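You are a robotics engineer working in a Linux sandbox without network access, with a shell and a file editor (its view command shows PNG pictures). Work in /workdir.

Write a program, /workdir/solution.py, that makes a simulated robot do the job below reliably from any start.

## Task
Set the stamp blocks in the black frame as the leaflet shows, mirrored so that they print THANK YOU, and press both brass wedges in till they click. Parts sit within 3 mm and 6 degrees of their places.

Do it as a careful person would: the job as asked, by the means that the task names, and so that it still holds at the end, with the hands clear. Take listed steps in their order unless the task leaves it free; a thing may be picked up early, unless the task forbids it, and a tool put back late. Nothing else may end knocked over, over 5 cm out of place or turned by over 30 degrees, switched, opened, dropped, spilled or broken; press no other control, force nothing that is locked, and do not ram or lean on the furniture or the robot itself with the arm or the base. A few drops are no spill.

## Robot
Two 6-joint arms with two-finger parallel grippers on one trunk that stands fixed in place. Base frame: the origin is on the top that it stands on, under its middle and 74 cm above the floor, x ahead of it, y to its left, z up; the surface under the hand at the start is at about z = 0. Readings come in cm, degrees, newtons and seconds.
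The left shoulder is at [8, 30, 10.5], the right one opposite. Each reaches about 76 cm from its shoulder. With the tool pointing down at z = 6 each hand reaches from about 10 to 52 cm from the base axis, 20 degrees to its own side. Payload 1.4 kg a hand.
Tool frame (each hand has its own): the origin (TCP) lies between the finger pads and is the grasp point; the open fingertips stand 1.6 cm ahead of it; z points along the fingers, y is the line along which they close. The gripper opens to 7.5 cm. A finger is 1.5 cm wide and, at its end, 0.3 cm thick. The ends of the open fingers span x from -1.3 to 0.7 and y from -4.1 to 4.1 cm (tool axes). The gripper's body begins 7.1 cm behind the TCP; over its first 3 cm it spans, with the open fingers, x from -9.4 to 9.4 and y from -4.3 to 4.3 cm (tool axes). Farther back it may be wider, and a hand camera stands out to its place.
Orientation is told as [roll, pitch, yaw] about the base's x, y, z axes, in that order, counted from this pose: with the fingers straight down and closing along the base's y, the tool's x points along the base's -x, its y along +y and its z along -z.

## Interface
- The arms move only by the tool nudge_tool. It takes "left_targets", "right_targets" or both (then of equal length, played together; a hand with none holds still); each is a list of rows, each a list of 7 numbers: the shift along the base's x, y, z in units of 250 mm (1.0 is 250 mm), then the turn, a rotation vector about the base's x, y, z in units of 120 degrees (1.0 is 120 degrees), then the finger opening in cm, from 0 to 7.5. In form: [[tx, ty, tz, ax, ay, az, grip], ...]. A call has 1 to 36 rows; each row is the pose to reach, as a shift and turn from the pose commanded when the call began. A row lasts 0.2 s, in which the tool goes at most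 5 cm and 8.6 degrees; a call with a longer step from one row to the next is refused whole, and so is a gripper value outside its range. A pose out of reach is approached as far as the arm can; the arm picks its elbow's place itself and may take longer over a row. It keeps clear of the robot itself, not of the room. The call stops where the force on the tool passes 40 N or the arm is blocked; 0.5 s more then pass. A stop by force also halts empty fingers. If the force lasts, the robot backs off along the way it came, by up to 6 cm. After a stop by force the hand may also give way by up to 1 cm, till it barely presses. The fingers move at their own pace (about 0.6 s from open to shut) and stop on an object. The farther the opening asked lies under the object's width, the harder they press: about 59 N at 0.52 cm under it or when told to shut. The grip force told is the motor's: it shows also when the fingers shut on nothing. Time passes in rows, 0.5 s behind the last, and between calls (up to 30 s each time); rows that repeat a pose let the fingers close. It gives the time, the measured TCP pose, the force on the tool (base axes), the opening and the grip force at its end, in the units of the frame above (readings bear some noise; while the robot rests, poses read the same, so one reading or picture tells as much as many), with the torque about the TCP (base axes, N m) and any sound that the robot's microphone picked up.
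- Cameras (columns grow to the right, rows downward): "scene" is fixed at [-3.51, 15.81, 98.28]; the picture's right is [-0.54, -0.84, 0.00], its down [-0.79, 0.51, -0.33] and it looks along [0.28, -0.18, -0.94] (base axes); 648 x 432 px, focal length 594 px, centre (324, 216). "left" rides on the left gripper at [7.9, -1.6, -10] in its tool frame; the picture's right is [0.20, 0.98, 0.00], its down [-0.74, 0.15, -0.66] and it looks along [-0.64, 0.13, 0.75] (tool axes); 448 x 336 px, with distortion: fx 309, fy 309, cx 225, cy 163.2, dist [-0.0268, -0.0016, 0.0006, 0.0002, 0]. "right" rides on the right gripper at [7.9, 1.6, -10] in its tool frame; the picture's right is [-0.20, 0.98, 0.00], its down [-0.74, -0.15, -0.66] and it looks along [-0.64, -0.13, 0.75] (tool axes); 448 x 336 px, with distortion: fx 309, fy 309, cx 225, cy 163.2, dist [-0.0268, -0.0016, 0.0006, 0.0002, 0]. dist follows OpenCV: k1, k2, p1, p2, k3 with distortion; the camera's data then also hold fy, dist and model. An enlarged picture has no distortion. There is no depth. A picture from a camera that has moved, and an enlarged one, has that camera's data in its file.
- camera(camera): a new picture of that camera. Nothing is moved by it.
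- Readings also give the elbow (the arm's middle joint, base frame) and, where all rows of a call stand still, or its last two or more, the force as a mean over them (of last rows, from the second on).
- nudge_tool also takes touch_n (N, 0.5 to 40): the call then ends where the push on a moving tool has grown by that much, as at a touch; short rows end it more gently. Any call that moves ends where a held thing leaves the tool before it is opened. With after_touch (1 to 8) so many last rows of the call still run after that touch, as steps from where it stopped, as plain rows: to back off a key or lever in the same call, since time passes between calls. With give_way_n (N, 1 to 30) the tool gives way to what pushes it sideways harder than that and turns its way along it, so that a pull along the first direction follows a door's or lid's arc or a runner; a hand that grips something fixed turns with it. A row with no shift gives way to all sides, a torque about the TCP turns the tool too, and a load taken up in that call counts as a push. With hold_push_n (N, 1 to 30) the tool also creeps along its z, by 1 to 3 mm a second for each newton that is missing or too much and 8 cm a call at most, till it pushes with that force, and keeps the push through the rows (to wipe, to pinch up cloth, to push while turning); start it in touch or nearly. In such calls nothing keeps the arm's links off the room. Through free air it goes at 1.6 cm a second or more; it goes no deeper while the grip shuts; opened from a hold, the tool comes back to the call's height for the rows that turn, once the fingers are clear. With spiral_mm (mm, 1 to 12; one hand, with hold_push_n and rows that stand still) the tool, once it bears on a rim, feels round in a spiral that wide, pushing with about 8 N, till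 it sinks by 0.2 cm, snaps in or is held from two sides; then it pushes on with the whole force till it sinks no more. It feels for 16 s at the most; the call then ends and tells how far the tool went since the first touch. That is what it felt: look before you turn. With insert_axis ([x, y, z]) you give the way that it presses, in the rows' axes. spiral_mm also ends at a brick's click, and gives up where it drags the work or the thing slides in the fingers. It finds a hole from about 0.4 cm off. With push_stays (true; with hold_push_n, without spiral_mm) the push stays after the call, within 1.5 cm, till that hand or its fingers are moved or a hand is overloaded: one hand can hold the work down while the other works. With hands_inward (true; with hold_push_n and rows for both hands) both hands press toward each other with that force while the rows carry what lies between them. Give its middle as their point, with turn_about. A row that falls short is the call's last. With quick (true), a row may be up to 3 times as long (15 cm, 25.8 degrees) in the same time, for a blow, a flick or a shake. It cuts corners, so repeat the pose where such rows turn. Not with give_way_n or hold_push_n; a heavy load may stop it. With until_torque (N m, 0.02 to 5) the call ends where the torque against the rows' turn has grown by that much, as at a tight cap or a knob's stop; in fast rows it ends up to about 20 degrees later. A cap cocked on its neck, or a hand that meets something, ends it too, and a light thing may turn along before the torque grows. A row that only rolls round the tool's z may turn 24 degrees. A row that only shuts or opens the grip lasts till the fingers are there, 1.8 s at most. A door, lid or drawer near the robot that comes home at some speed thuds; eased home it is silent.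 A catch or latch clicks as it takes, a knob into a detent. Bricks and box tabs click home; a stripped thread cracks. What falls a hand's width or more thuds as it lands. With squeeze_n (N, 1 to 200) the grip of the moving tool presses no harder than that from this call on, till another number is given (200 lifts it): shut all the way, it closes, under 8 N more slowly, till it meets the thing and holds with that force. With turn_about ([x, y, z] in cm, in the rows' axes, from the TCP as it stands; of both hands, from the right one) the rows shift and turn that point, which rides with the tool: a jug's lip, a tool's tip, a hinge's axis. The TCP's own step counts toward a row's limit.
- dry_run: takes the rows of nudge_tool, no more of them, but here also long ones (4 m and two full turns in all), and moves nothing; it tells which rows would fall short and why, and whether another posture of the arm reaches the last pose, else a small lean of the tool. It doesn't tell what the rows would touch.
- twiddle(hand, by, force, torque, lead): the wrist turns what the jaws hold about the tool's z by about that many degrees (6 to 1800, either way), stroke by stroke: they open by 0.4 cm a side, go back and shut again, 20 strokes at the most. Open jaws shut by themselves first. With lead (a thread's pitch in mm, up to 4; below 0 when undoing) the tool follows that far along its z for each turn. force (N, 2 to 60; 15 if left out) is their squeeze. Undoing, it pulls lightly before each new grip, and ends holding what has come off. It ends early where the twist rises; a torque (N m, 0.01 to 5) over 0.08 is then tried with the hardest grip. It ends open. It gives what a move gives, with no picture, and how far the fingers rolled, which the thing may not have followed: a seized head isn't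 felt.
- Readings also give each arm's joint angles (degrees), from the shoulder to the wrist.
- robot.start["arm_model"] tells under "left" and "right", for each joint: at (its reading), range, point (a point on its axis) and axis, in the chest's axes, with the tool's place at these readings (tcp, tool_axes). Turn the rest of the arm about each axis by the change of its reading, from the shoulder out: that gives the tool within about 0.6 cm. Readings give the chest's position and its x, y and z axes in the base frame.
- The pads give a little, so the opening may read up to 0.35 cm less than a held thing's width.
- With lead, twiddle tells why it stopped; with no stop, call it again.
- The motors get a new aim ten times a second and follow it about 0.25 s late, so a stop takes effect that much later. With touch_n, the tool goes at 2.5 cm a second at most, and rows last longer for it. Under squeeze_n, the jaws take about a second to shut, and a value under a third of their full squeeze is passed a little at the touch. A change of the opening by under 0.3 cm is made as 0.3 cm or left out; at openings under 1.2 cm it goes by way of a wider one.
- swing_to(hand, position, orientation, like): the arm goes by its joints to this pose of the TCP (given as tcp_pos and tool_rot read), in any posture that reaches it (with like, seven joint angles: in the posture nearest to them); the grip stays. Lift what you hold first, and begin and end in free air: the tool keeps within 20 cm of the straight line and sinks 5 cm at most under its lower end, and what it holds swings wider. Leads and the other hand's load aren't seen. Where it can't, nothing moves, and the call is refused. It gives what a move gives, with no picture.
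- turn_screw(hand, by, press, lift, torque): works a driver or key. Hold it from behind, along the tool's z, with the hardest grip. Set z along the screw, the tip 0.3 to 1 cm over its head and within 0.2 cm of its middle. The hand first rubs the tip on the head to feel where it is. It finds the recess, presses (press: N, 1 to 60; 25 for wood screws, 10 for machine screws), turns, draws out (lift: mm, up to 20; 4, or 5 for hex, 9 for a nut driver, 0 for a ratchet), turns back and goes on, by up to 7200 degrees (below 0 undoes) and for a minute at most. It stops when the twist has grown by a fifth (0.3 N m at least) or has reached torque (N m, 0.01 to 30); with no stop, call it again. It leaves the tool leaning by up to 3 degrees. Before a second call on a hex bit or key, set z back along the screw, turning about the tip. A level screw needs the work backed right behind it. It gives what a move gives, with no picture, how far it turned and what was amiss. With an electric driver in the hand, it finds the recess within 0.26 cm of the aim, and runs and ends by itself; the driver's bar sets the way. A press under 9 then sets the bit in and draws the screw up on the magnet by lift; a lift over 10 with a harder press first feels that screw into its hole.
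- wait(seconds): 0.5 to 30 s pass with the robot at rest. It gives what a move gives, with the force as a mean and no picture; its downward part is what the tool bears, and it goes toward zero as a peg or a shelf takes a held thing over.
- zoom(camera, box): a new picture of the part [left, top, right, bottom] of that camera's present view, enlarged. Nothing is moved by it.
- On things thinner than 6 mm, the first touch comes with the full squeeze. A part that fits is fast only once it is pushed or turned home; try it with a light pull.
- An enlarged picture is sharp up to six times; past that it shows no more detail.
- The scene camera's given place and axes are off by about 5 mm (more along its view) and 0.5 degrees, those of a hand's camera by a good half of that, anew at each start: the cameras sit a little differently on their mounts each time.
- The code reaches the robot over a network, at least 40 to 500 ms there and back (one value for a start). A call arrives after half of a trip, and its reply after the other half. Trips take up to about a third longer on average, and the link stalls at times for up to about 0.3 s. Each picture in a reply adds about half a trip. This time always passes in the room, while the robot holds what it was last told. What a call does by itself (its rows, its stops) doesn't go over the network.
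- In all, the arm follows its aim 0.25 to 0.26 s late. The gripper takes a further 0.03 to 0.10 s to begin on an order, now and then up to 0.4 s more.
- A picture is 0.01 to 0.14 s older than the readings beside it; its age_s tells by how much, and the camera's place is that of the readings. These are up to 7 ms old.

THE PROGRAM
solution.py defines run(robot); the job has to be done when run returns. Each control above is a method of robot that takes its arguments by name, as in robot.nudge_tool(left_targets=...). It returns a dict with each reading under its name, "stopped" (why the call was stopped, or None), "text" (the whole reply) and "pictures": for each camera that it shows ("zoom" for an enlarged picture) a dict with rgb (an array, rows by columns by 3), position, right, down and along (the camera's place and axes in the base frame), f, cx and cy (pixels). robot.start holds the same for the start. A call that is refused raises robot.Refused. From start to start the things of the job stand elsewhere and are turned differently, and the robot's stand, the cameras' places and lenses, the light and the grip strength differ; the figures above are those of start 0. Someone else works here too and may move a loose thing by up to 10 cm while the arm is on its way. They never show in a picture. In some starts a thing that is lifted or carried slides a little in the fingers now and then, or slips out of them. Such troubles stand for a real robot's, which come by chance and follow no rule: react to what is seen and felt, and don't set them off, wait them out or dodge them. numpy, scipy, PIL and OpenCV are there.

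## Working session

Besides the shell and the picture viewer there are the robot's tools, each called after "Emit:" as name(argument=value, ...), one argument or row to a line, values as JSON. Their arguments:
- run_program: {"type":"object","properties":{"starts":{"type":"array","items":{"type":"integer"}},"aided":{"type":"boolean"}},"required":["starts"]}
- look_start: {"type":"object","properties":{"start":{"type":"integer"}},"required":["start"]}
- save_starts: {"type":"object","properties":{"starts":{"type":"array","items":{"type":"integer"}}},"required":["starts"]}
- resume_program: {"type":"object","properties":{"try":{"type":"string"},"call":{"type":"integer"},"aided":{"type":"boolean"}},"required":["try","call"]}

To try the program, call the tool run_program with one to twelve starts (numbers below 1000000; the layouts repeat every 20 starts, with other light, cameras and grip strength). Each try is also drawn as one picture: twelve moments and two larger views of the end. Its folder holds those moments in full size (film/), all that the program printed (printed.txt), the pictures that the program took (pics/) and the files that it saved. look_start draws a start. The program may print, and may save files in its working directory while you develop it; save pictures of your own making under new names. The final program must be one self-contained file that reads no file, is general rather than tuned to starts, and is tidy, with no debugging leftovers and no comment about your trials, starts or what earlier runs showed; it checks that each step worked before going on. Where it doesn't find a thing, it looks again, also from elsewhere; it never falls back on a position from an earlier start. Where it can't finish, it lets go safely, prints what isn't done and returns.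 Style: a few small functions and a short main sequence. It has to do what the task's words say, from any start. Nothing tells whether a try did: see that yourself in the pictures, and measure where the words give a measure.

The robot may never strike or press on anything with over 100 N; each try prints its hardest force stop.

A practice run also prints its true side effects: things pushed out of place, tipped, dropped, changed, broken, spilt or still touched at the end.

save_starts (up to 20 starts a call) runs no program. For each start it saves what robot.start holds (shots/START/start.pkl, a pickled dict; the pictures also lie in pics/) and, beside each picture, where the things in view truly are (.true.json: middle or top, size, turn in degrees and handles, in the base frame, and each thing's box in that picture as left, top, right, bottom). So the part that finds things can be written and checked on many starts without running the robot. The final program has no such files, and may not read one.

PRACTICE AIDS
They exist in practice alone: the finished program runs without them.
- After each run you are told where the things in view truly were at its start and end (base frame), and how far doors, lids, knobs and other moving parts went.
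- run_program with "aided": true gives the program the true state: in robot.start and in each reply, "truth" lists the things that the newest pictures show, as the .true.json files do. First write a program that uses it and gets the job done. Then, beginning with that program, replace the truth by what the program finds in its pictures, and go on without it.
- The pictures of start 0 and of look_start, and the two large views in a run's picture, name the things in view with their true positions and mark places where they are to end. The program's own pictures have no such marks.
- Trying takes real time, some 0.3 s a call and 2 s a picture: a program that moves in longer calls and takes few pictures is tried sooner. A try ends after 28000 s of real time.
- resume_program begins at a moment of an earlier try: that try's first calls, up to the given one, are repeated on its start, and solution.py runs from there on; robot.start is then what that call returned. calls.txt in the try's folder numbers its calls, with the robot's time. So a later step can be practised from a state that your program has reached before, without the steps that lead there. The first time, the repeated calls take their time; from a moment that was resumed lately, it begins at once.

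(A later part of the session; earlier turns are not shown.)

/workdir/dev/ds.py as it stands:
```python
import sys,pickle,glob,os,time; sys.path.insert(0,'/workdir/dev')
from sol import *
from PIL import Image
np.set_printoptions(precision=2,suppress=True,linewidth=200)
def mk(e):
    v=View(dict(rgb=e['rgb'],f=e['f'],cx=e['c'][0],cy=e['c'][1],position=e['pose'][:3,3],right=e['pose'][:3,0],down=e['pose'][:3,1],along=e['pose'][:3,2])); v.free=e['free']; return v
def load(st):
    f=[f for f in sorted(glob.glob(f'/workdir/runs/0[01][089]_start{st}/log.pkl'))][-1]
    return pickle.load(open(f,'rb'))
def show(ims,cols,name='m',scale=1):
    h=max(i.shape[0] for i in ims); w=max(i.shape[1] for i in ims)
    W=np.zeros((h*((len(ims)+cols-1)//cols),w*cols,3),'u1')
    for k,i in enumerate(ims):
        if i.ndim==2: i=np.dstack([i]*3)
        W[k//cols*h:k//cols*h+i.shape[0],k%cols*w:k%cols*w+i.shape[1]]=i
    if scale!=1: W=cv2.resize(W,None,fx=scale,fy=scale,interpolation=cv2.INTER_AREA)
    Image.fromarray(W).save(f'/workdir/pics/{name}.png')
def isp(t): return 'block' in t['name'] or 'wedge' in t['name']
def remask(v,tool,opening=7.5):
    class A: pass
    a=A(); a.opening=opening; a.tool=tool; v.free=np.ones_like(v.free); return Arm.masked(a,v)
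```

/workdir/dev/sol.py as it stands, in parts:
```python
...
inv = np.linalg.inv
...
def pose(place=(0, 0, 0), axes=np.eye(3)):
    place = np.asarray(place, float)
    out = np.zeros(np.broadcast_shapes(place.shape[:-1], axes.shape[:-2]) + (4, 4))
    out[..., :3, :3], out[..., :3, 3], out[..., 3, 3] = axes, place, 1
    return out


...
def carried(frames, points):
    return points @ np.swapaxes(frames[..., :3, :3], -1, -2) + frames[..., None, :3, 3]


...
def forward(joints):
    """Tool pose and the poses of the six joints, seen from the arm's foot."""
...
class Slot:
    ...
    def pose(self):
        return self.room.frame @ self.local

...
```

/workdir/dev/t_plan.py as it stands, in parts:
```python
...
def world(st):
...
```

Emit:
run_program(
  starts=[66,86,42,62,20,21,24,25,27,28,29,32],
  aided=true,
)

```text
start 66: the program ran to its end; ended at 1218 s after 583 calls; force stops 0; side effects: none; picture: runs/024_start66/film.png
truly, at the start (base frame, cm): letter block middle [37.4, -12.0, 1.3], turned -106.0 degrees; letter block middle [32.2, 10.4, 1.9], turned 139.0 degrees; letter block middle [30.3, -2.6, 1.9], turned -24.0 degrees; letter block middle [20.3, 18.4, 1.9], turned 122.0 degrees; letter block middle [15.7, 22.7, 1.9], turned -129.0 degrees; flower block middle [7.9, -18.2, 1.0], turned 97.0 degrees; letter block middle [27.0, 7.8, 1.9], turned -102.0 degrees; letter block middle [16.7, -10.0, 1.9], turned -51.0 degrees; letter block middle [21.5, -24.1, 1.9], turned 169.0 degrees; heart block middle [31.9, -26.6, 0.8], turned 135.0 degrees; brass wedge middle [11.4, 20.1, 1.3], turned -142.0 degrees; brass wedge middle [15.0, 11.7, 1.3], turned -45.0 degrees; leaflet middle [52.8, -2.9, 13.3], turned -98.0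 degrees; craft mat middle [22.5, -1.0, 0.3], turned -90.0 degrees; stamp frame middle [21.0, -1.0, 1.7], turned -90.0 degrees
truly, at the end (base frame, cm): letter block middle [23.1, 3.0, 2.9], turned -90.0 degrees; letter block middle [23.2, 1.4, 2.9], turned -90.0 degrees; letter block middle [23.1, -0.2, 2.9], turned -90.0 degrees; letter block middle [23.1, -1.8, 2.9], turned -90.0 degrees; letter block middle [23.1, -3.4, 2.9], turned -90.0 degrees; flower block middle [18.9, 3.0, 2.9], turned 90.0 degrees; letter block middle [18.8, 1.4, 2.9], turned -90.0 degrees; letter block middle [18.9, -0.2, 2.9], turned -90.0 degrees; letter block middle [18.8, -1.8, 2.9], turned -90.0 degrees; heart block middle [18.8, -3.4, 2.9], turned -90.0 degrees; brass wedge middle [23.1, -5.0, 2.8], turned -90.0 degrees; brass wedge middle [18.8, -5.0, 2.8], turned -90.0 degrees; stamp frame middle [21.0, -0.9, 1.7], turned -90.0 degrees; craft mat middle [22.5, -1.0, 0.3], turned -90.0 degrees
wedge: the hand was stopped
flower: the hand was stopped

start 86: the program ran to its end; ended at 1019 s after 521 calls; force stops 0; side effects: none; picture: runs/024_start86/film.png
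truly, at the start (base frame, cm): letter block middle [37.4, -12.0, 1.3], turned -106.0 degrees; letter block middle [32.2, 10.4, 1.9], turned 139.0 degrees; letter block middle [30.3, -2.6, 1.9], turned -24.0 degrees; letter block middle [20.3, 18.4, 1.9], turned 122.0 degrees; letter block middle [15.7, 22.7, 1.9], turned -129.0 degrees; flower block middle [7.9, -18.2, 1.0], turned 97.0 degrees; letter block middle [27.0, 7.8, 1.9], turned -102.0 degrees; letter block middle [16.7, -10.0, 1.9], turned -51.0 degrees; letter block middle [21.5, -24.1, 1.9], turned 169.0 degrees; heart block middle [31.9, -26.6, 0.8], turned 135.0 degrees; brass wedge middle [11.4, 20.1, 1.3], turned -142.0 degrees; brass wedge middle [15.0, 11.7, 1.3], turned -45.0 degrees; leaflet middle [52.8, -2.9, 13.3], turned -98.0 degrees; craft mat middle [22.5, -1.0, 0.3], turned -90.0 degrees; stamp frame middle [21.0, -1.0, 1.7], turned -90.0 degrees
truly, at the end (base frame, cm): letter block middle [23.2, 3.0, 2.9], turned -90.0 degrees; letter block middle [23.2, 1.4, 2.9], turned -90.0 degrees; letter block middle [23.2, -0.2, 2.9], turned -90.0 degrees; letter block middle [23.2, -1.8, 2.9], turned -90.0 degrees; letter block middle [23.1, -3.4, 2.9], turned -90.0 degrees; flower block middle [18.9, 3.0, 2.9], turned -90.0 degrees; letter block middle [18.9, 1.4, 2.9], turned -90.0 degrees; letter block middle [18.8, -0.2, 2.9], turned -90.0 degrees; letter block middle [18.8, -1.8, 2.9], turned -90.0 degrees; heart block middle [18.9, -3.4, 2.9], turned -90.0 degrees; brass wedge middle [23.1, -5.0, 2.8], turned -90.0 degrees; brass wedge middle [18.8, -5.0, 2.8], turned -91.0 degrees; stamp frame middle [21.0, -1.0, 1.7], turned -90.0 degrees; craft mat middle [22.5, -1.0, 0.3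], turned -90.0 degrees
flower: the hand was stopped
flower: the hand was stopped
heart: the part is not where it was

start 42: the program ran to its end; ended at 993 s after 509 calls; force stops 0; side effects: none; picture: runs/024_start42/film.png
truly, at the start (base frame, cm): letter block middle [34.8, 3.8, 1.9], turned 37.0 degrees; letter block middle [42.9, 20.1, 1.3], turned 135.0 degrees; letter block middle [43.2, 10.7, 1.3], turned -52.0 degrees; letter block middle [13.2, 24.6, 0.8], turned 157.0 degrees; letter block middle [24.8, 16.9, 1.9], turned -23.0 degrees; flower block middle [16.1, -13.1, 1.9], turned -89.0 degrees; letter block middle [29.6, 24.6, 1.9], turned 93.0 degrees; letter block middle [24.0, -9.1, 1.9], turned 175.0 degrees; brass wedge middle [14.6, 28.4, 0.9], turned 157.0 degrees; brass wedge middle [38.8, 28.6, 1.0], turned 90.0 degrees; leaflet middle [57.9, 8.4, 13.3], turned -84.0 degrees; craft mat middle [27.5, 4.0, 0.3], turned -90.0 degrees; stamp frame middle [26.0, 4.0, 1.7], turned -90.0 degrees
truly, at the end (base frame, cm): letter block middle [28.2, 8.0, 2.9], turned -90.0 degrees; letter block middle [28.2, 6.4, 2.9], turned -90.0 degrees; letter block middle [28.1, 4.8, 2.9], turned -90.0 degrees; letter block middle [28.2, 3.2, 2.9], turned -90.0 degrees; letter block middle [28.2, 1.6, 2.9], turned -90.0 degrees; flower block middle [23.8, 8.0, 2.9], turned -90.0 degrees; letter block middle [23.9, 6.4, 2.9], turned -90.0 degrees; letter block middle [23.8, 4.8, 2.9], turned -90.0 degrees; letter block middle [23.8, 3.2, 2.9], turned -90.0 degrees; heart block middle [23.9, 1.6, 2.9], turned -90.0 degrees; brass wedge middle [28.1, 0.0, 2.8], turned -90.0 degrees; brass wedge middle [23.8, 0.0, 2.8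], turned -91.0 degrees; stamp frame middle [26.0, 4.1, 1.7], turned -90.0 degrees; craft mat middle [27.5, 4.0, 0.3], turned -90.0 degrees; leaflet middle [57.9, 8.4, 13.3], turned -84.0 degrees
wedge: the part has slipped out of the fingers
wedge: the part cannot be set down there

start 62: the program ran to its end; ended at 1315 s after 569 calls; force stops 0; side effects: none; picture: runs/024_start62/film.png
truly, at the start (base frame, cm): letter block middle [34.8, 3.8, 1.9], turned 37.0 degrees; letter block middle [42.9, 20.1, 1.3], turned 135.0 degrees; letter block middle [43.2, 10.7, 1.3], turned -52.0 degrees; letter block middle [13.2, 24.6, 0.8], turned 157.0 degrees; letter block middle [24.8, 16.9, 1.9], turned -23.0 degrees; flower block middle [16.1, -13.1, 1.9], turned -89.0 degrees; letter block middle [29.6, 24.6, 1.9], turned 93.0 degrees; letter block middle [24.0, -9.1, 1.9], turned 175.0 degrees; brass wedge middle [14.6, 28.4, 0.9], turned 157.0 degrees; brass wedge middle [38.8, 28.6, 1.0], turned 90.0 degrees; leaflet middle [57.9, 8.4, 13.3], turned -84.0 degrees; craft mat middle [27.5, 4.0, 0.3], turned -90.0 degrees; stamp frame middle [26.0, 4.0, 1.7], turned -90.0 degrees
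truly, at the end (base frame, cm): letter block middle [28.1, 8.0, 2.9], turned -90.0 degrees; letter block middle [28.1, 6.4, 2.9], turned -90.0 degrees; letter block middle [28.1, 4.8, 2.9], turned -90.0 degrees; letter block middle [28.1, 3.2, 2.9], turned -90.0 degrees; letter block middle [28.1, 1.6, 2.9], turned -90.0 degrees; flower block middle [23.9, 8.0, 2.9], turned -90.0 degrees; letter block middle [23.8, 6.4, 2.9], turned -90.0 degrees; letter block middle [23.8, 4.8, 2.9], turned -90.0 degrees; letter block middle [23.8, 3.2, 2.9], turned -90.0 degrees; heart block middle [23.8, 1.6, 2.9], turned -90.0 degrees; brass wedge middle [28.1, 0.0, 2.8], turned -91.0 degrees; brass wedge middle [23.8, 0.0, 2.8], turned -91.0 degrees; stamp frame middle [26.0, 4.0, 1.7], turned -90.0 degrees; craft mat middle [27.5, 4.0, 0.3], turned -90.0 degrees; leaflet middle [57.9, 8.4, 13.3], turned -84.0 degrees

start 20: the program ran to its end; ended at 965 s after 460 calls; force stops 0; side effects: none; picture: runs/024_start20/film.png
truly, at the start (base frame, cm): letter block middle [36.7, -5.6, 1.9], turned -54.0 degrees; letter block middle [34.1, 2.4, 1.9], turned -87.0 degrees; letter block middle [43.3, -20.1, 1.3], turned 151.0 degrees; letter block middle [18.1, -0.9, 1.9], turned 25.0 degrees; flower block middle [27.5, -24.1, 1.9], turned 175.0 degrees; letter block middle [34.0, -23.9, 1.9], turned -107.0 degrees; letter block middle [18.5, 4.7, 1.9], turned 103.0 degrees; heart block middle [12.7, -16.4, 0.8], turned -3.0 degrees; brass wedge middle [18.1, 13.7, 1.3], turned 66.0 degrees; brass wedge middle [28.5, 22.5, 1.3], turned 24.0 degrees; leaflet middle [55.8, 7.2, 13.3], turned -97.0 degrees; craft mat middle [27.5, -1.0, 0.3],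 turned -90.0 degrees; stamp frame middle [26.0, -1.0, 1.7], turned -90.0 degrees
truly, at the end (base frame, cm): letter block middle [28.1, 3.0, 2.9], turned -90.0 degrees; letter block middle [28.1, 1.4, 2.9], turned -90.0 degrees; letter block middle [28.1, -0.2, 2.9], turned -90.0 degrees; letter block middle [28.1, -1.8, 2.9], turned -90.0 degrees; letter block middle [28.1, -3.4, 2.9], turned -90.0 degrees; flower block middle [23.8, 3.0, 2.9], turned -90.0 degrees; letter block middle [23.8, 1.4, 2.9], turned -90.0 degrees; letter block middle [23.8, -0.2, 2.9], turned -90.0 degrees; letter block middle [23.8, -1.8, 2.9], turned -90.0 degrees; heart block middle [23.8, -3.4, 2.9], turned -90.0 degrees; brass wedge middle [23.8, -5.0, 2.8], turned -90.0 degrees; brass wedge middle [28.1, -5.0, 2.8], turned -90.0 degrees; stamp frame middle [26.0, -0.9, 1.7], turned -90.0 degrees; craft mat middle [27.5, -1.0, 0.3], turned -90.0 degrees; leaflet middle [55.8, 7.2, 13.3], turned -97.0 degrees
T: the part is not where it was

start 21: the program ran to its end; ended at 853 s after 454 calls; force stops 0; side effects: none; picture: runs/024_start21/film.png
truly, at the start (base frame, cm): letter block middle [39.6, 6.2, 1.9], turned 109.0 degrees; letter block middle [39.7, -19.7, 1.9], turned 135.0 degrees; letter block middle [46.0, 15.8, 1.3], turned 139.0 degrees; letter block middle [26.3, 20.5, 1.9], turned -53.0 degrees; letter block middle [31.8, 21.9, 1.9], turned 94.0 degrees; flower block middle [22.5, 14.0, 1.9], turned 8.0 degrees; letter block middle [42.0, -4.8, 1.9], turned 131.0 degrees; letter block middle [40.1, -24.3, 1.9], turned 131.0 degrees; letter block middle [31.6, 8.5, 1.9], turned 92.0 degrees; heart block middle [34.3, -20.6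, 1.9], turned 125.0 degrees; brass wedge middle [45.4, 22.5, 1.0], turned -13.0 degrees; brass wedge middle [29.2, 14.9, 1.3], turned 54.0 degrees; stamp frame middle [31.0, -1.0, 1.7], turned -90.0 degrees; craft mat middle [32.5, -1.0, 0.3], turned -90.0 degrees; leaflet middle [61.4, -5.1, 13.3], turned -99.0 degrees
truly, at the end (base frame, cm): letter block middle [33.1, 3.0, 2.9], turned -90.0 degrees; letter block middle [33.1, 1.4, 2.9], turned -90.0 degrees; letter block middle [33.1, -0.2, 2.9], turned -90.0 degrees; letter block middle [33.1, -1.8, 2.9], turned -90.0 degrees; letter block middle [33.1, -3.4, 2.9], turned -90.0 degrees; flower block middle [28.9, 3.0, 2.9], turned -90.0 degrees; letter block middle [28.8, 1.4, 2.9], turned -90.0 degrees; letter block middle [28.8, -0.2, 2.9], turned -90.0 degrees; letter block middle [28.8, -1.8, 2.9], turned -90.0 degrees; heart block middle [28.8, -3.4, 2.9], turned -90.0 degrees; brass wedge middle [28.8, -5.0, 2.8], turned -89.0 degrees; brass wedge middle [33.1, -5.0, 2.8], turned -90.0 degrees; stamp frame middle [31.0, -0.9, 1.7], turned -90.0 degrees; craft mat middle [32.5, -1.0, 0.3], turned -90.0 degrees

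start 24: the program ran to its end; ended at 1337 s after 593 calls; force stops 0; side effects: none; picture: runs/024_start24/film.png
truly, at the start (base frame, cm): letter block middle [41.2, -13.1, 1.9], turned 42.0 degrees; letter block middle [47.2, -13.0, 1.0], turned 80.0 degrees; letter block middle [42.5, 8.7, 1.9], turned 45.0 degrees; letter block middle [27.1, 10.9, 1.9], turned 62.0 degrees; letter block middle [23.4, -2.5, 1.9], turned -93.0 degrees; flower block middle [25.9, 4.1, 1.9], turned -41.0 degrees; letter block middle [47.9, 4.0, 1.3], turned -53.0 degrees; letter block middle [26.4, -20.5, 1.9], turned -141.0 degrees; letter block middle [40.2, -32.2, 1.0], turned 168.0 degrees; heart block middle [32.9, 4.9, 1.9], turned -153.0 degrees; brass wedge middle [21.9, 8.3, 1.3], turned -13.0 degrees; brass wedge middle [39.4, 19.2, 0.9], turned 30.0 degrees; stamp frame middle [31.0, -6.0, 1.7], turned -90.0 degrees; craft mat middle [32.5, -6.0, 0.3], turned -90.0 degrees; leaflet middle [63.7, -1.9, 13.3], turned -88.0 degrees
truly, at the end (base frame, cm): letter block middle [33.1, -2.0, 2.9], turned -90.0 degrees; letter block middle [33.1, -3.6, 2.9], turned -90.0 degrees; letter block middle [33.1, -5.2, 2.9], turned -90.0 degrees; letter block middle [33.1, -6.8, 2.9], turned -90.0 degrees; letter block middle [33.1, -8.4, 2.9], turned -90.0 degrees; flower block middle [28.8, -2.0, 2.9], turned -90.0 degrees; letter block middle [28.8, -3.6, 2.9], turned -90.0 degrees; letter block middle [28.8, -5.2, 2.9], turned -90.0 degrees; letter block middle [28.8, -6.8, 2.9], turned -90.0 degrees; heart block middle [28.9, -8.4, 2.9], turned -90.0 degrees; brass wedge middle [33.1, -10.0, 2.8], turned -90.0 degrees; brass wedge middle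 [28.8, -10.0, 2.8], turned -90.0 degrees; stamp frame middle [31.0, -5.9, 1.7], turned -90.0 degrees; craft mat middle [32.5, -6.0, 0.3], turned -90.0 degrees
N: the part is not where it was

start 25: the program ran to its end; ended at 1022 s after 486 calls; force stops 0; side effects: none; picture: runs/024_start25/film.png
truly, at the start (base frame, cm): letter block middle [41.6, -18.6, 1.3], turned 87.0 degrees; letter block middle [38.6, -4.2, 1.9], turned 6.0 degrees; letter block middle [35.5, 1.9, 1.9], turned 166.0 degrees; letter block middle [18.8, -8.8, 1.9], turned -99.0 degrees; letter block middle [36.3, 20.1, 1.0], turned -19.0 degrees; flower block middle [15.6, 10.9, 1.9], turned 103.0 degrees; letter block middle [34.3, -2.0, 1.9], turned 129.0 degrees; letter block middle [28.2, 10.5, 1.9], turned 130.0 degrees; letter block middle [26.4, -24.4, 1.9], turned 110.0 degrees; heart block middle [38.2, -28.8, 1.9], turned 77.0 degrees; brass wedge middle [16.3, 5.5, 1.3], turned -144.0 degrees; brass wedge middle [26.0, 18.5, 1.1], turned 112.0 degrees; leaflet middle [56.6, -6.0, 13.3], turned -94.0 degrees; craft mat middle [27.5, -6.0, 0.3], turned -90.0 degrees; stamp frame middle [26.0, -6.0, 1.7], turned -90.0 degrees
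truly, at the end (base frame, cm): letter block middle [28.1, -2.0, 2.9], turned -90.0 degrees; letter block middle [28.1, -3.6, 2.9], turned -90.0 degrees; letter block middle [28.1, -5.2, 2.9], turned -90.0 degrees; letter block middle [28.1, -6.8, 2.9], turned -90.0 degrees; letter block middle [28.1, -8.4, 2.9], turned -90.0 degrees; flower block middle [23.8, -2.0, 2.9], turned 90.0 degrees; letter block middle [23.8, -3.6, 2.9], turned -90.0 degrees; letter block middle [23.8, -5.2, 2.9], turned -90.0 degrees; letter block middle [23.8, -6.8, 2.9], turned -90.0 degrees; heart block middle [23.8, -8.4, 2.9], turned -90.0 degrees; brass wedge middle [23.8, -10.0, 2.8], turned -90.0 degrees; brass wedge middle [28.1, -10.0, 2.8], turned -90.0 degrees; stamp frame middle [26.0, -5.9, 1.7], turned -90.0 degrees; craft mat middle [27.5, -6.0, 0.3], turned -90.0 degrees

start 27: the program ran to its end; ended at 873 s after 467 calls; force stops 0; side effects: none; picture: runs/024_start27/film.png
truly, at the start (base frame, cm): letter block middle [46.9, -18.5, 1.3], turned 177.0 degrees; letter block middle [41.4, -15.2, 1.9], turned -136.0 degrees; letter block middle [42.9, 6.6, 1.9], turned 43.0 degrees; letter block middle [20.9, 18.5, 1.9], turned 156.0 degrees; letter block middle [32.8, 21.8, 1.9], turned -125.0 degrees; flower block middle [29.8, 14.3, 1.9], turned 69.0 degrees; letter block middle [40.1, 14.4, 1.9], turned -81.0 degrees; letter block middle [39.7, -26.3, 1.5], turned 10.0 degrees; letter block middle [27.1, 9.6, 1.9], turned 87.0 degrees; heart block middle [31.5, -9.7, 1.9], turned 2.0 degrees; brass wedge middle [44.5, 21.4, 1.3], turned -1.0 degrees; brass wedge middle [24.9, 21.3, 1.3], turned -145.0 degrees; leaflet middle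 [60.1, -7.8, 13.3], turned -87.0 degrees; stamp frame middle [31.0, -1.0, 1.7], turned -90.0 degrees; craft mat middle [32.5, -1.0, 0.3], turned -90.0 degrees
truly, at the end (base frame, cm): letter block middle [33.1, 3.0, 2.9], turned -90.0 degrees; letter block middle [33.1, 1.4, 2.9], turned -90.0 degrees; letter block middle [33.1, -0.2, 2.9], turned -90.0 degrees; letter block middle [33.1, -1.8, 2.9], turned -90.0 degrees; letter block middle [33.1, -3.4, 2.9], turned -90.0 degrees; flower block middle [28.9, 3.0, 2.9], turned -90.0 degrees; letter block middle [28.9, 1.4, 2.9], turned -90.0 degrees; letter block middle [28.8, -0.2, 2.9], turned -90.0 degrees; letter block middle [28.8, -1.8, 2.9], turned -90.0 degrees; heart block middle [28.8, -3.4, 2.9], turned -90.0 degrees; brass wedge middle [28.8, -5.0, 2.8], turned -91.0 degrees; brass wedge middle [33.1, -5.0, 2.8], turned -90.0 degrees; stamp frame middle [31.0, -1.0, 1.7], turned -90.0 degrees; craft mat middle [32.5, -1.0, 0.3], turned -90.0 degrees

start 28: the program ran to its end; ended at 844 s after 467 calls; force stops 0; side effects: none; picture: runs/024_start28/film.png
truly, at the start (base frame, cm): letter block middle [34.1, -9.0, 1.9], turned -162.0 degrees; letter block middle [36.8, -16.3, 1.9], turned 163.0 degrees; letter block middle [37.5, -20.0, 1.9], turned 86.0 degrees; letter block middle [29.1, 14.1, 1.9], turned -17.0 degrees; letter block middle [23.1, 14.2, 1.9], turned -87.0 degrees; flower block middle [25.2, -10.6, 1.9], turned -27.0 degrees; letter block middle [18.6, -6.8, 1.9], turned -44.0 degrees; letter block middle [31.6, -26.6, 0.8], turned 141.0 degrees; heart block middle [27.1, 9.0, 1.9], turned -61.0 degrees; brass wedge middle [14.6, 10.5, 1.0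], turned 180.0 degrees; leaflet middle [55.6, -10.7, 13.3], turned -78.0 degrees; craft mat middle [27.5, -1.0, 0.3], turned -90.0 degrees; stamp frame middle [26.0, -1.0, 1.7], turned -90.0 degrees
truly, at the end (base frame, cm): letter block middle [28.1, 3.0, 2.9], turned -90.0 degrees; letter block middle [28.1, 1.4, 2.9], turned -90.0 degrees; letter block middle [28.1, -0.2, 2.9], turned -90.0 degrees; letter block middle [28.1, -1.8, 2.9], turned -90.0 degrees; letter block middle [28.1, -3.4, 2.9], turned -90.0 degrees; flower block middle [23.8, 3.0, 2.9], turned 90.0 degrees; letter block middle [23.9, 1.4, 2.9], turned -90.0 degrees; letter block middle [23.8, -0.2, 2.9], turned -90.0 degrees; letter block middle [23.8, -1.8, 2.9], turned -90.0 degrees; heart block middle [23.8, -3.4, 2.9], turned -90.0 degrees; brass wedge middle [23.8, -5.0, 2.8], turned -91.0 degrees; brass wedge middle [28.1, -5.0, 2.8], turned -90.0 degrees; stamp frame middle [26.0, -1.0, 1.7], turned -90.0 degrees; craft mat middle [27.5, -1.0, 0.3], turned -90.0 degrees; leaflet middle [55.7, -10.7, 13.3], turned -78.0 degrees
wedge: the part cannot be set down there
O: the part has slid in the fingers

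start 29: the program ran to its end; ended at 986 s after 521 calls; force stops 0; side effects: none; picture: runs/024_start29/film.png
truly, at the start (base frame, cm): letter block middle [45.4, 22.3, 1.3], turned -3.0 degrees; letter block middle [38.7, -0.3, 1.9], turned -179.0 degrees; letter block middle [46.1, -4.5, 1.0], turned 111.0 degrees; letter block middle [25.3, 13.3, 1.9], turned 171.0 degrees; letter block middle [21.3, 25.2, 1.9], turned 76.0 degrees; flower block middle [36.7, -18.8, 1.9], turned -52.0 degrees; letter block middle [41.8, 3.7, 1.9], turned -57.0 degrees; letter block middle [30.2, 16.5, 1.9], turned 62.0 degrees; letter block middle [26.3, -11.1, 1.9], turned -30.0 degrees; heart block middle [32.7, -17.8, 1.9], turned -153.0 degrees; brass wedge middle [23.4, 2.6, 1.3], turned 109.0 degrees; brass wedge middle [26.7, 29.4, 0.8], turned 74.0 degrees; stamp frame middle [31.0, 4.0, 1.7], turned -90.0 degrees; craft mat middle [32.5, 4.0, 0.3], turned -90.0 degrees; leaflet middle [61.5, -2.8, 13.3], turned -99.0 degrees
truly, at the end (base frame, cm): letter block middle [33.2, 8.0, 2.9], turned -90.0 degrees; letter block middle [33.2, 6.4, 2.9], turned -90.0 degrees; letter block middle [33.2, 4.8, 2.9], turned -90.0 degrees; letter block middle [33.1, 3.2, 2.9], turned -90.0 degrees; letter block middle [33.2, 1.6, 2.9], turned -90.0 degrees; flower block middle [28.8, 8.0, 2.9], turned 90.0 degrees; letter block middle [28.8, 6.4, 2.9], turned -90.0 degrees; letter block middle [28.9, 4.8, 2.9], turned -90.0 degrees; letter block middle [28.9, 3.2, 2.9], turned -90.0 degrees; heart block middle [28.9, 1.6, 2.9], turned -90.0 degrees; brass wedge middle [28.8, 0.0, 2.8], turned -90.0 degrees; brass wedge middle [33.1, 0.0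, 2.8], turned -90.0 degrees; stamp frame middle [31.0, 4.1, 1.7], turned -90.0 degrees; craft mat middle [32.5, 4.0, 0.3], turned -90.0 degrees
wedge: the part has slipped out of the fingers
wedge: the part has slid in the fingers
wedge: the part cannot be set down there

start 32: the program ran to its end; ended at 1182 s after 582 calls; force stops 0; side effects: none; picture: runs/024_start32/film.png
truly, at the start (base frame, cm): letter block middle [40.5, -19.0, 1.9], turned -41.0 degrees; letter block middle [46.8, 9.4, 1.0], turned 84.0 degrees; letter block middle [43.6, -2.3, 1.9], turned 101.0 degrees; letter block middle [24.2, 26.2, 0.8], turned 17.0 degrees; letter block middle [28.8, 21.3, 1.9], turned -166.0 degrees; flower block middle [41.7, -23.8, 1.9], turned 108.0 degrees; letter block middle [38.8, 0.6, 1.9], turned -146.0 degrees; letter block middle [22.5, -11.0, 1.9], turned 96.0 degrees; letter block middle [18.7, 13.1, 1.0], turned -88.0 degrees; heart block middle [31.1, -10.4, 1.9], turned 9.0 degrees; brass wedge middle [26.1, -16.7, 1.3], turned 84.0 degrees; brass wedge middle [29.7, 11.6, 1.3], turned -177.0 degrees; stamp frame middle [31.0, -1.0, 1.7], turned -90.0 degrees; craft mat middle [32.5, -1.0, 0.3], turned -90.0 degrees; leaflet middle [63.0, -5.7, 13.3], turned -100.0 degrees
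truly, at the end (base frame, cm): letter block middle [33.1, 3.0, 2.9], turned -90.0 degrees; letter block middle [33.1, 1.4, 2.9], turned -90.0 degrees; letter block middle [33.1, -0.2, 2.9], turned -90.0 degrees; letter block middle [33.1, -1.8, 2.9], turned -90.0 degrees; letter block middle [33.1, -3.4, 2.9], turned -90.0 degrees; flower block middle [28.8, 3.0, 2.9], turned -90.0 degrees; letter block middle [28.8, 1.4, 2.9], turned -90.0 degrees; letter block middle [28.8, -0.2, 2.9], turned -90.0 degrees; letter block middle [28.8, -1.8, 2.9], turned -90.0 degrees; heart block middle [28.8, -3.4, 2.9], turned -90.0 degrees; brass wedge middle [33.1, -5.0, 2.8], turned -91.0 degrees; brass wedge middle [28.8, -5.0, 2.8], turned -90.0 degrees; stamp frame middle [31.0, -1.0, 1.7], turned -90.0 degrees; craft mat middle [32.5, -1.0, 0.3], turned -90.0 degrees
```

```bash
cd /workdir; for s in 42 29; do echo "== $s"; grep -n -B7 -A2 "TROUBLE" runs/024_start$s/dbg.txt | cut -c1-170 | head -50; done; for s in 66 86; do echo "== $s"; grep -n -B3 "TROUBLE" runs/024_start$s/dbg.txt | cut -c1-200 | head -24; done; grep -c "snap" runs/024_*/dbg.txt | tr '\n' ' '; grep -h "TEXT" runs/024_*/dbg.txt | sed 's/.*TEXT//' | cut -c1-50 | sort | uniq -c
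```

```text
== 42
174- 258   482     measure known m 2.77 sh 1.00 wedge [38.75 29.6   1.26] up[0.9 0.3 0.3] ev[4.28 2.81 3.06 3.19] err [-0.05 -0.    0.26] yaw 91/90.0 tilt 72/73
175- 258   482     grip left lean -18 pad [0.33 0.34 0.  ] axis 2 [ 11.  17. 112.  44. -17.  41.]
176- 262   491     reach 2 [-0.01  0.02  0.11 -0.15  0.07 -0.31]
177- 264   494    taken left opening 2.18
178- 264   494    place (array([36.5 , 11.  ,  1.25]), array([1., 0., 0.]), 'lean 15')
179- 264   494    put_down
180- 265   499     STOPPED stopped in row 7 (left hand): the held thing left the tool; the commanded pose is now the measured one
181: 265   499     TROUBLE in nudge the part has slipped out of the fingers
182- 265   499    examine wedge [14.56 29.45  0.94] up[ 0.9  0.3 -0. ] ev[1.8  1.1  1.   0.64]
183- 265   499    take wedge [14.56 29.45  0.94] up[ 0.9  0.3 -0. ] ev[1.8  1.1  1.   0.64]
--
187- 271   522     reach 1 [-0.04  0.01 -0.03 -0.17 -0.17 -0.27]
188- 273   525    taken left opening 1.92
189- 273   525    place (array([34.5 , 21.  ,  1.75]), array([0., 0., 1.]), 'lean 54')
190- 273   525    put_down
191- 277   539     measure new m 2.65 sh 1.00 wedge [37.58 21.51  1.75] up[ 0. -0.  1.] ev[1.71 1.15 0.98 1.08] err [ 0.08 -0.09 -0.05] yaw 64/63.0 tilt 0/0
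192- 278   539     measure new m 2.39 sh 0.88 wedge [37.58 21.53  1.76] up[ 0. -0.  1.] ev[3.16 2.4  1.99 2.17] err [ 0.08 -0.07 -0.04] yaw 63/63.0 tilt 0/0
193- 279   539     see_load True change [ 0.03  0.02 -0.14  0.07  0.09 -0.02] err [ 0.   -0.02  0.11] yaw 90/94.0 tilt 0/7
194: 279   539     TROUBLE in put_down the part cannot be set down there
195- 279   539    place (array([30.5 , 17.  ,  1.75]), array([0., 0., 1.]), 'lean 54')
196- 279   539    put_down
== 29
163- 260   492    examine wedge [23.61 14.89  1.25] up[1. 0. 0.] ev[7.13 5.23 5.28 5.02]
164- 260   492    take wedge [23.61 14.89  1.25] up[1. 0. 0.] ev[7.13 5.23 5.28 5.02]
165- 260   492     grip left lean -36 pad [0.33 0.   0.35] axis 1 [ -4.  -8. 151.  34. -36.  96.]
166- 263   501     measure known m 2.88 sh 1.00 wedge [23.63 14.73  1.25] up[ 1. -0. -0.] ev[8.43 6.52 6.32 6.15] err [-0.02 -0.02 -0.05] yaw 67/106.0 tilt 90/90
167- 263   501     grip left lean -36 pad [0.33 0.   0.35] axis 1 [ -5.  -8. 151.  33. -36.  97.]
168- 266   509     reach 1 [ 0.04 -0.   -0.01  0.    0.06 -0.12]
169- 268   512      STOPPED stopped in row 7 (left hand): the held thing left the tool; the commanded pose is now the measured one
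170: 268   512      TROUBLE in nudge the part has slipped out of the fingers
171- 268   512    examine wedge [26.81 30.19  1.06] up[ 0.9 -0.   0.4] ev[1.69 0.75 0.66 0.94]
172- 268   512    take wedge [26.81 30.19  1.06] up[ 0.9 -0.   0.4] ev[1.69 0.75 0.66 0.94]
--
186- 292   570     grip right lean 30 pad [0.33 0.   0.83] axis 1 [ 59.  50.  56.  49. -14. -28.]
187- 298   578     reach 4 [-0.01  0.12  0.29  0.28 -0.31 -0.13]
188- 300   581    taken right opening 1.87
189- 300   581    place slot
190- 300   581    insert right lean 30
191- 302   585     frame sup 2.90 sh 0.67 [-0.02 -0.02  0.33] err [-0.   -0.02  0.  ] yaw -90/-90.0 tilt 0/0
192- 303   585     see_load True change [-0.08  0.17 -0.09  0.16 -0.09 -0.09] err [-0.11 -0.03  0.  ] yaw -90/-90.0 tilt 0/1
193: 303   585     TROUBLE in insert the part has slid in the fingers
194- 303   585    place (array([23.75, 14.75,  1.75]), array([0., 0., 1.]), 'lean 29')
195- 303   585    put_down
196- 306   590     measure new m 2.55 sh 1.00 wedge [23.17 17.45  1.25] up[1. 0. 0.] ev[1.76 0.85 1.07 0.39] err [ 0.02 -0.   -0.05] yaw -104/-122.0 tilt 90/90
197- 307   590     see_load True change [ 0.04  0.01 -0.05  0.02  1.01 -0.01] err [-0.06 -0.02  0.05] yaw -120/-120.0 tilt 1/0
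198: 307   590     TROUBLE in put_down the part cannot be set down there
199- 307   590    place (array([37.75, 16.75,  1.75]), array([0., 0., 1.]), 'lean 31')
200- 307   590    put_down
== 66
180- 270   522      TEXT the right forearm leant on something, up to 11 N
181- 274   527      STOPPED stopped in row 4 (right hand): the arm was blocked; the commanded pose is now the measured one
182- 274   527      TEXT the right forearm leant on something, up to 11 N
183: 274   527      TROUBLE in nudge the hand was stopped
--
239- 352   702     measure known m 2.78 sh 1.00 flower [  8.4  -18.59   1.  ] up[ 0.  1. -0.] ev[ 5.06  5.02 -8.89 -7.71] err [-0.1  0.1  0. ] yaw -83/97.0 tilt 90/90
240- 352   702     grip right lean 15 pad [ 0.02  0.23 -0.87] axis 0 [ 73. -30. 148.  55. -13. -49.]
241- 354   714      TEXT right hand out of reach, approached as far as the arm can: row 2 (row 2: the arm would meet the robot's body; short by 1.2 cm and 2.0 degrees)
242: 354   714      TROUBLE in nudge the hand was stopped
== 86
209- 302   550     measure known m 2.64 sh 1.00 flower [  9.62 -19.16   1.  ] up[0. 1. 0.] ev[ 3.89  3.87 -2.64 -2.03] err [0.22 0.16 0.  ] yaw -83/97.0 tilt 90/90
210- 302   550     grip right lean 15 pad [ 0.02  0.23 -0.87] axis 0 [ 72. -29. 148.  55. -13. -48.]
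211- 304   561      TEXT right hand out of reach, approached as far as the arm can: row 1 (row 1: the arm would meet the robot's body; short by 0.5 cm and 1.0 degrees)
212: 304   561      TROUBLE in nudge the hand was stopped
--
214- 304   561    take flower [  9.62 -19.16   1.  ] up[0. 1. 0.] ev[ 3.89  3.87 -2.64 -2.03]
215- 304   561     grip right lean -18 pad [ 0.03  0.35 -1.03] axis 0 [ 54.   1. 133.  64.   2. -33.]
216- 305   570      TEXT right hand out of reach, approached as far as the arm can: row 2 (row 2: the arm would meet the robot's body; short by 0.5 cm and 1.0 degrees)
217: 305   570      TROUBLE in nudge the hand was stopped
--
330- 445   845    take heart [32.42 -4.17  1.9 ] up[ 0.1 -0.   1. ] ev[ 3.06  2.43 -0.18 -0.3 ]
331- 445   845     grip left lean 5 pad [0.  0.  0.6] axis 1 [-50.  35.  79.  65.   4.  78.]
332- 449   855     measure known m -2.94 sh 1.00 [32.42 -4.17  1.9 ] err [ 9.05  1.16 -1.  ] yaw -0/-90.0 tilt 0/0
333: 449   855     TROUBLE in take the part is not where it was
runs/024_start20/dbg.txt:2 runs/024_start21/dbg.txt:2 runs/024_start24/dbg.txt:2 runs/024_start25/dbg.txt:2 runs/024_start27/dbg.txt:2 runs/024_start28/dbg.txt:2 runs/024_start29/dbg.txt:2 runs/024_start32/dbg.txt:2 runs/024_start42/dbg.txt:2 runs/024_start62/dbg.txt:2 runs/024_start66/dbg.txt:2 runs/024_start86/dbg.txt:2      24  heard: snap
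      3  right hand out of reach, approached as far as the
      1  the right forearm leant on something, up to 10 N
      2  the right forearm leant on something, up to 11 N
      1  the right forearm leant on something, up to 4 N
      1  the right forearm leant on something, up to 6 N
      1  the right forearm leant on something, up to 8 N
```

```bash
cd /workdir; grep -n "leant" runs/02[24]_*/dbg.txt runs/019_*/dbg.txt | cut -c1-140; sed -n 165,200p runs/024_start66/dbg.txt | cut -c1-200
```

```text
runs/022_start26/dbg.txt:197: 277   522      TEXT the right forearm leant on something, up to 8 N
runs/022_start26/dbg.txt:198: 278   524      TEXT the right forearm leant on something, up to 7 N
runs/022_start26/dbg.txt:199: 279   525      TEXT the right forearm leant on something, up to 4 N
runs/022_start46/dbg.txt:179: 256   549      TEXT the right forearm leant on something, up to 4 N
runs/022_start46/dbg.txt:180: 258   552      TEXT the right forearm leant on something, up to 5 N
runs/024_start66/dbg.txt:180: 270   522      TEXT the right forearm leant on something, up to 11 N
runs/024_start66/dbg.txt:182: 274   527      TEXT the right forearm leant on something, up to 11 N
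runs/024_start86/dbg.txt:175: 263   482      TEXT the right forearm leant on something, up to 10 N
runs/024_start86/dbg.txt:176: 264   483      TEXT the right forearm leant on something, up to 6 N
runs/024_start86/dbg.txt:177: 265   484      TEXT the right forearm leant on something, up to 4 N
runs/024_start86/dbg.txt:178: 266   486      TEXT the right forearm leant on something, up to 8 N
runs/019_start6/dbg.txt:167: 241   534      TEXT the right forearm leant on something, up to 5 N
runs/019_start6/dbg.txt:168: 242   535      TEXT the right forearm leant on something, up to 7 N
runs/019_start6/dbg.txt:169: 244   538      TEXT the right forearm leant on something, up to 5 N
 245   449    take wedge [11.92 19.67  1.25] up[ 1. -0.  0.] ev[2.58 1.63 1.22 0.83]
 245   449     grip left lean -15 pad [0.33 0.34 0.  ] axis 2 [-53.  -4. 137.  63.  -4.  11.]
 248   458     measure known m 2.88 sh 1.00 wedge [11.9  19.62  1.25] up[ 1. -0. -0.] ev[3.8  2.87 2.35 1.68] err [0.   0.02 0.05] yaw 34/-142.0 tilt 90/90
 248   458     grip left lean -15 pad [0.33 0.34 0.  ] axis 2 [-53.  -4. 137.  63.  -4.  11.]
 252   470     reach 2 [-0.01 -0.03  0.08 -0.12 -0.4   0.1 ]
 254   473    taken left opening 2.2
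 254   473    place (array([32.  , -5.5 ,  1.25]), array([1., 0., 0.]), 'lean -15')
 254   473    put_down
 257   483     see_load True change [-0.11  0.05 -0.01 -0.28  0.49  0.42] err [-0.02 -0.08 -0.11] yaw -116/-110.0 tilt 91/91
 263   493     measure known m 2.59 sh 1.00 wedge [32.23 -5.6   1.25] up[ 1. -0. -0.] ev[4.99 4.13 3.41 2.69] err [ 0.03 -0.   -0.05] yaw 104/92.0 tilt 90/90
 263   493    examine wedge [32.23 -5.6   1.25] up[ 1. -0. -0.] ev[4.99 4.13 3.41 2.69]
 263   493    take wedge [32.23 -5.6   1.25] up[ 1. -0. -0.] ev[4.99 4.13 3.41 2.69]
 263   493     grip right lean -36 pad [0.33 0.   0.76] axis 1 [ 20.  32. 100.  55.  36. -77.]
 268   512     measure known m 2.38 sh 1.00 wedge [32.26 -5.55  1.25] up[1. 0. 0.] ev[5.75 4.71 3.89 3.08] err [ 0.06  0.05 -0.05] yaw 56/92.0 tilt 90/90
 268   512     grip right lean -36 pad [0.33 0.   0.76] axis 1 [ 20.  32. 100.  55.  36. -78.]
 270   522      TEXT the right forearm leant on something, up to 11 N
 274   527      STOPPED stopped in row 4 (right hand): the arm was blocked; the commanded pose is now the measured one
 274   527      TEXT the right forearm leant on something, up to 11 N
 274   527      TROUBLE in nudge the hand was stopped
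 274   527    examine wedge [32.26 -5.55  1.25] up[1. 0. 0.] ev[5.75 4.71 3.89 3.08]
 274   527    take wedge [32.26 -5.55  1.25] up[1. 0. 0.] ev[5.75 4.71 3.89 3.08]
 274   527     grip right lean 0 pad [ 0.33  0.   -0.  ] axis 1 [ 36.  24.  97.  59.   0. -96.]
 278   537     measure new m -0.57 sh 1.00 [22.88 -7.49  1.4 ] err [ 0.51 -1.85  0.9 ] yaw 93/-90.0 tilt 48/0
 279   537     measure known m 3.27 sh 1.00 wedge [32.27 -5.5   1.25] up[ 1.  0. -0.] ev[7.34 5.92 5.56 3.12] err [ 0.07  0.1  -0.05] yaw -9/92.0 tilt 90/90
 279   537     grip right lean -0 pad [ 0.33 -0.   -0.  ] axis 1 [ 36.  24.  97.  59.   0. -96.]
 282   548     reach 1 [ 0.04  0.03  0.08  0.04  0.37 -0.12]
 284   552    taken right opening 1.86
 284   552    place (array([ 30.  , -11.5 ,   1.25]), array([1., 0., 0.]), 'lean 0')
 284   552    put_down
 287   559     see_load True change [-0.    0.14 -0.04  0.05  0.42 -0.19] err [0.04 0.11 0.14] yaw -42/76.0 tilt 90/90
 293   568     measure known m 3.16 sh 1.00 wedge [ 29.93 -11.49   1.25] up[ 1.  0. -0.] ev[8.84 7.06 7.13 3.1 ] err [ 0.03  0.01 -0.05] yaw -2/103.0 tilt 90/90
 293   568    examine wedge [ 29.93 -11.49   1.25] up[ 1.  0. -0.] ev[8.84 7.06 7.13 3.1 ]
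 293   568    take wedge [ 29.93 -11.49   1.25] up[ 1.  0. -0.] ev[8.84 7.06 7.13 3.1 ]
 293   568     grip right lean -36 pad [0.33 0.   0.76] axis 1 [ 12.  26. 110.  57.  34. -68.]
 296   578     measure known m 2.38 sh 1.00 wedge [ 29.88 -11.46   1.25] up[ 1. -0.  0.] ev[9.65 7.71 7.62 3.55] err [-0.02  0.04 -0.05] yaw 133/103.0 tilt 90/90
 296   578     grip right lean -36 pad [ 0.33 -0.    0.76] axis 1 [ 12.  27. 109.  57.  34. -67.]
```

```bash
cd /workdir/dev; export OMP_NUM_THREADS=1 OPENBLAS_NUM_THREADS=1; sed -n 166,180p ../runs/024_start86/dbg.txt | cut -c1-170; cat > t_lean.py <<'E'
from t_plan import *
import json
np.set_printoptions(precision=2,suppress=True,linewidth=220)
q=np.array([20,32,100,55,36,-78.]); T,L=forward(q); F=pose([6,-30,0]); T=F@T; L=F@L
print(T); print('links',L[:,:3,3])
print('corners',carried(T,np.array([(-9.4,3.5,-5.2),(-9.4,-3.5,-5.2),(-9.6,4.6,-6.5),(-9.6,-4.6,-6.5),(-9.6,4.6,-9),(-9.6,-4.6,-9),(-7.3,0,-14),(-7.9,0,-18),(10.25,1.25,-10.9)])))
t=json.load(open('../shots/6/pics/000_scene.true.json')); t=t if isinstance(t,list) else t['things']
print([x for x in t if x['name']=='leaflet'])
D=load(6); room,arms=world(6); print('W',D['W'][:3,3]); print(inv(D['W'])@room.leaflet)
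E
python3 t_lean.py; ls ../runs/024_start66/film; cat t_touch.py | head -40
```

```text
 246   437    place (array([32.78, -5.92,  1.25]), array([1., 0., 0.]), 'lean -15')
 246   437    put_down
 249   447     see_load True change [-0.04 -0.09  0.08 -0.06  0.35  0.05] err [ 0.02 -0.08 -0.15] yaw -90/-44.0 tilt 91/91
 256   457     measure known m 2.68 sh 1.00 wedge [32.8  -6.15  1.25] up[ 1. -0. -0.] ev[7.48 6.66 5.48 5.49] err [ 0.02 -0.03 -0.05] yaw -63/94.0 tilt 90/90
 256   457    examine wedge [32.8  -6.15  1.25] up[ 1. -0. -0.] ev[7.48 6.66 5.48 5.49]
 256   457    take wedge [32.8  -6.15  1.25] up[ 1. -0. -0.] ev[7.48 6.66 5.48 5.49]
 256   457     grip right lean -36 pad [ 0.33 -0.    0.76] axis 1 [ 20.  32. 101.  55.  35. -77.]
 261   475     measure known m 2.27 sh 1.00 wedge [32.84 -6.08  1.25] up[1. 0. 0.] ev[8.16 7.31 5.86 6.09] err [ 0.06  0.04 -0.05] yaw 118/94.0 tilt 90/90
 261   475     grip right lean -36 pad [0.33 0.   0.76] axis 1 [ 20.  32. 101.  55.  35. -77.]
 263   482      TEXT the right forearm leant on something, up to 10 N
 264   483      TEXT the right forearm leant on something, up to 6 N
 265   484      TEXT the right forearm leant on something, up to 4 N
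 266   486      TEXT the right forearm leant on something, up to 8 N
 269   489     reach 4 [ 0.03  0.04 -0.33 -0.25  0.53 -0.22]
 271   491    taken right opening 1.82
[[-0.4   0.87 -0.29 34.42]
 [ 0.7   0.5   0.52 -5.56]
 [ 0.6   0.   -0.8   2.87]
 [ 0.    0.    0.    1.  ]]
links [[  6.   -30.     0.  ]
 [  7.88 -29.32  10.5 ]
 [ 21.03 -24.53  32.89]
 [ 41.9  -16.93  20.96]
 [ 41.06 -17.24  13.61]
 [ 41.06 -17.24  13.61]]
corners [[ 42.74 -13.07   1.45]
 [ 36.66 -16.54   1.44]
 [ 44.16 -13.34   2.38]
 [ 36.16 -17.9    2.36]
 [ 44.89 -14.64   4.39]
 [ 36.9  -19.19   4.37]
 [ 41.44 -17.9    9.76]
 [ 42.86 -20.4   12.62]
 [ 34.62  -3.45  17.74]]
[{'name': 'leaflet', 'centre': [52.8, -2.9, 13.3], 'size': [42.0, 19.3, 26.5], 'yaw': -98.0, 'tilt': 0, 'foot_top_z': [0.0, 26.5], 'box': [205, 0, 468, 131]}]
W [ 0.24 -0.45  0.  ]
[[-0.14  0.99  0.   43.76]
 [-0.99 -0.14  0.   -1.07]
 [ 0.    0.    1.    0.  ]
 [ 0.    0.    0.    1.  ]]
00_0s.png
01_28s.png
02_83s.png
03_124s.png
04_181s.png
05_262s.png
06_419s.png
07_578s.png
08_722s.png
09_854s.png
10_1052s.png
11_1218s.png
from ds import *
np.set_printoptions(precision=2,suppress=True,linewidth=200)
for st in (9,12,4):
    for name,lean,roll,op,rows in pickle.load(open(f'../runs/018_start{st}/touch.pkl','rb')):
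        corner=np.array([[-9.6,4.6,-6],[-9.6,-4.6,-6]] if lean<0 else [[9.9,2.9,-9.8],[9.9,-2.9,-9.8]])
        h=np.array([carried(r[1],corner)[:,2].min()-.6 for r in rows]); F=np.array([r[2][2] for r in rows])
        print(st,name[0],lean,roll,op,' '.join('%.2f(%.0f%s)'%(a,f,'L'+r[4][0].split()[2][0]+r[4][0].split()[-2] if r[4] else '') for a,f,r in zip(h,F,rows)))
```

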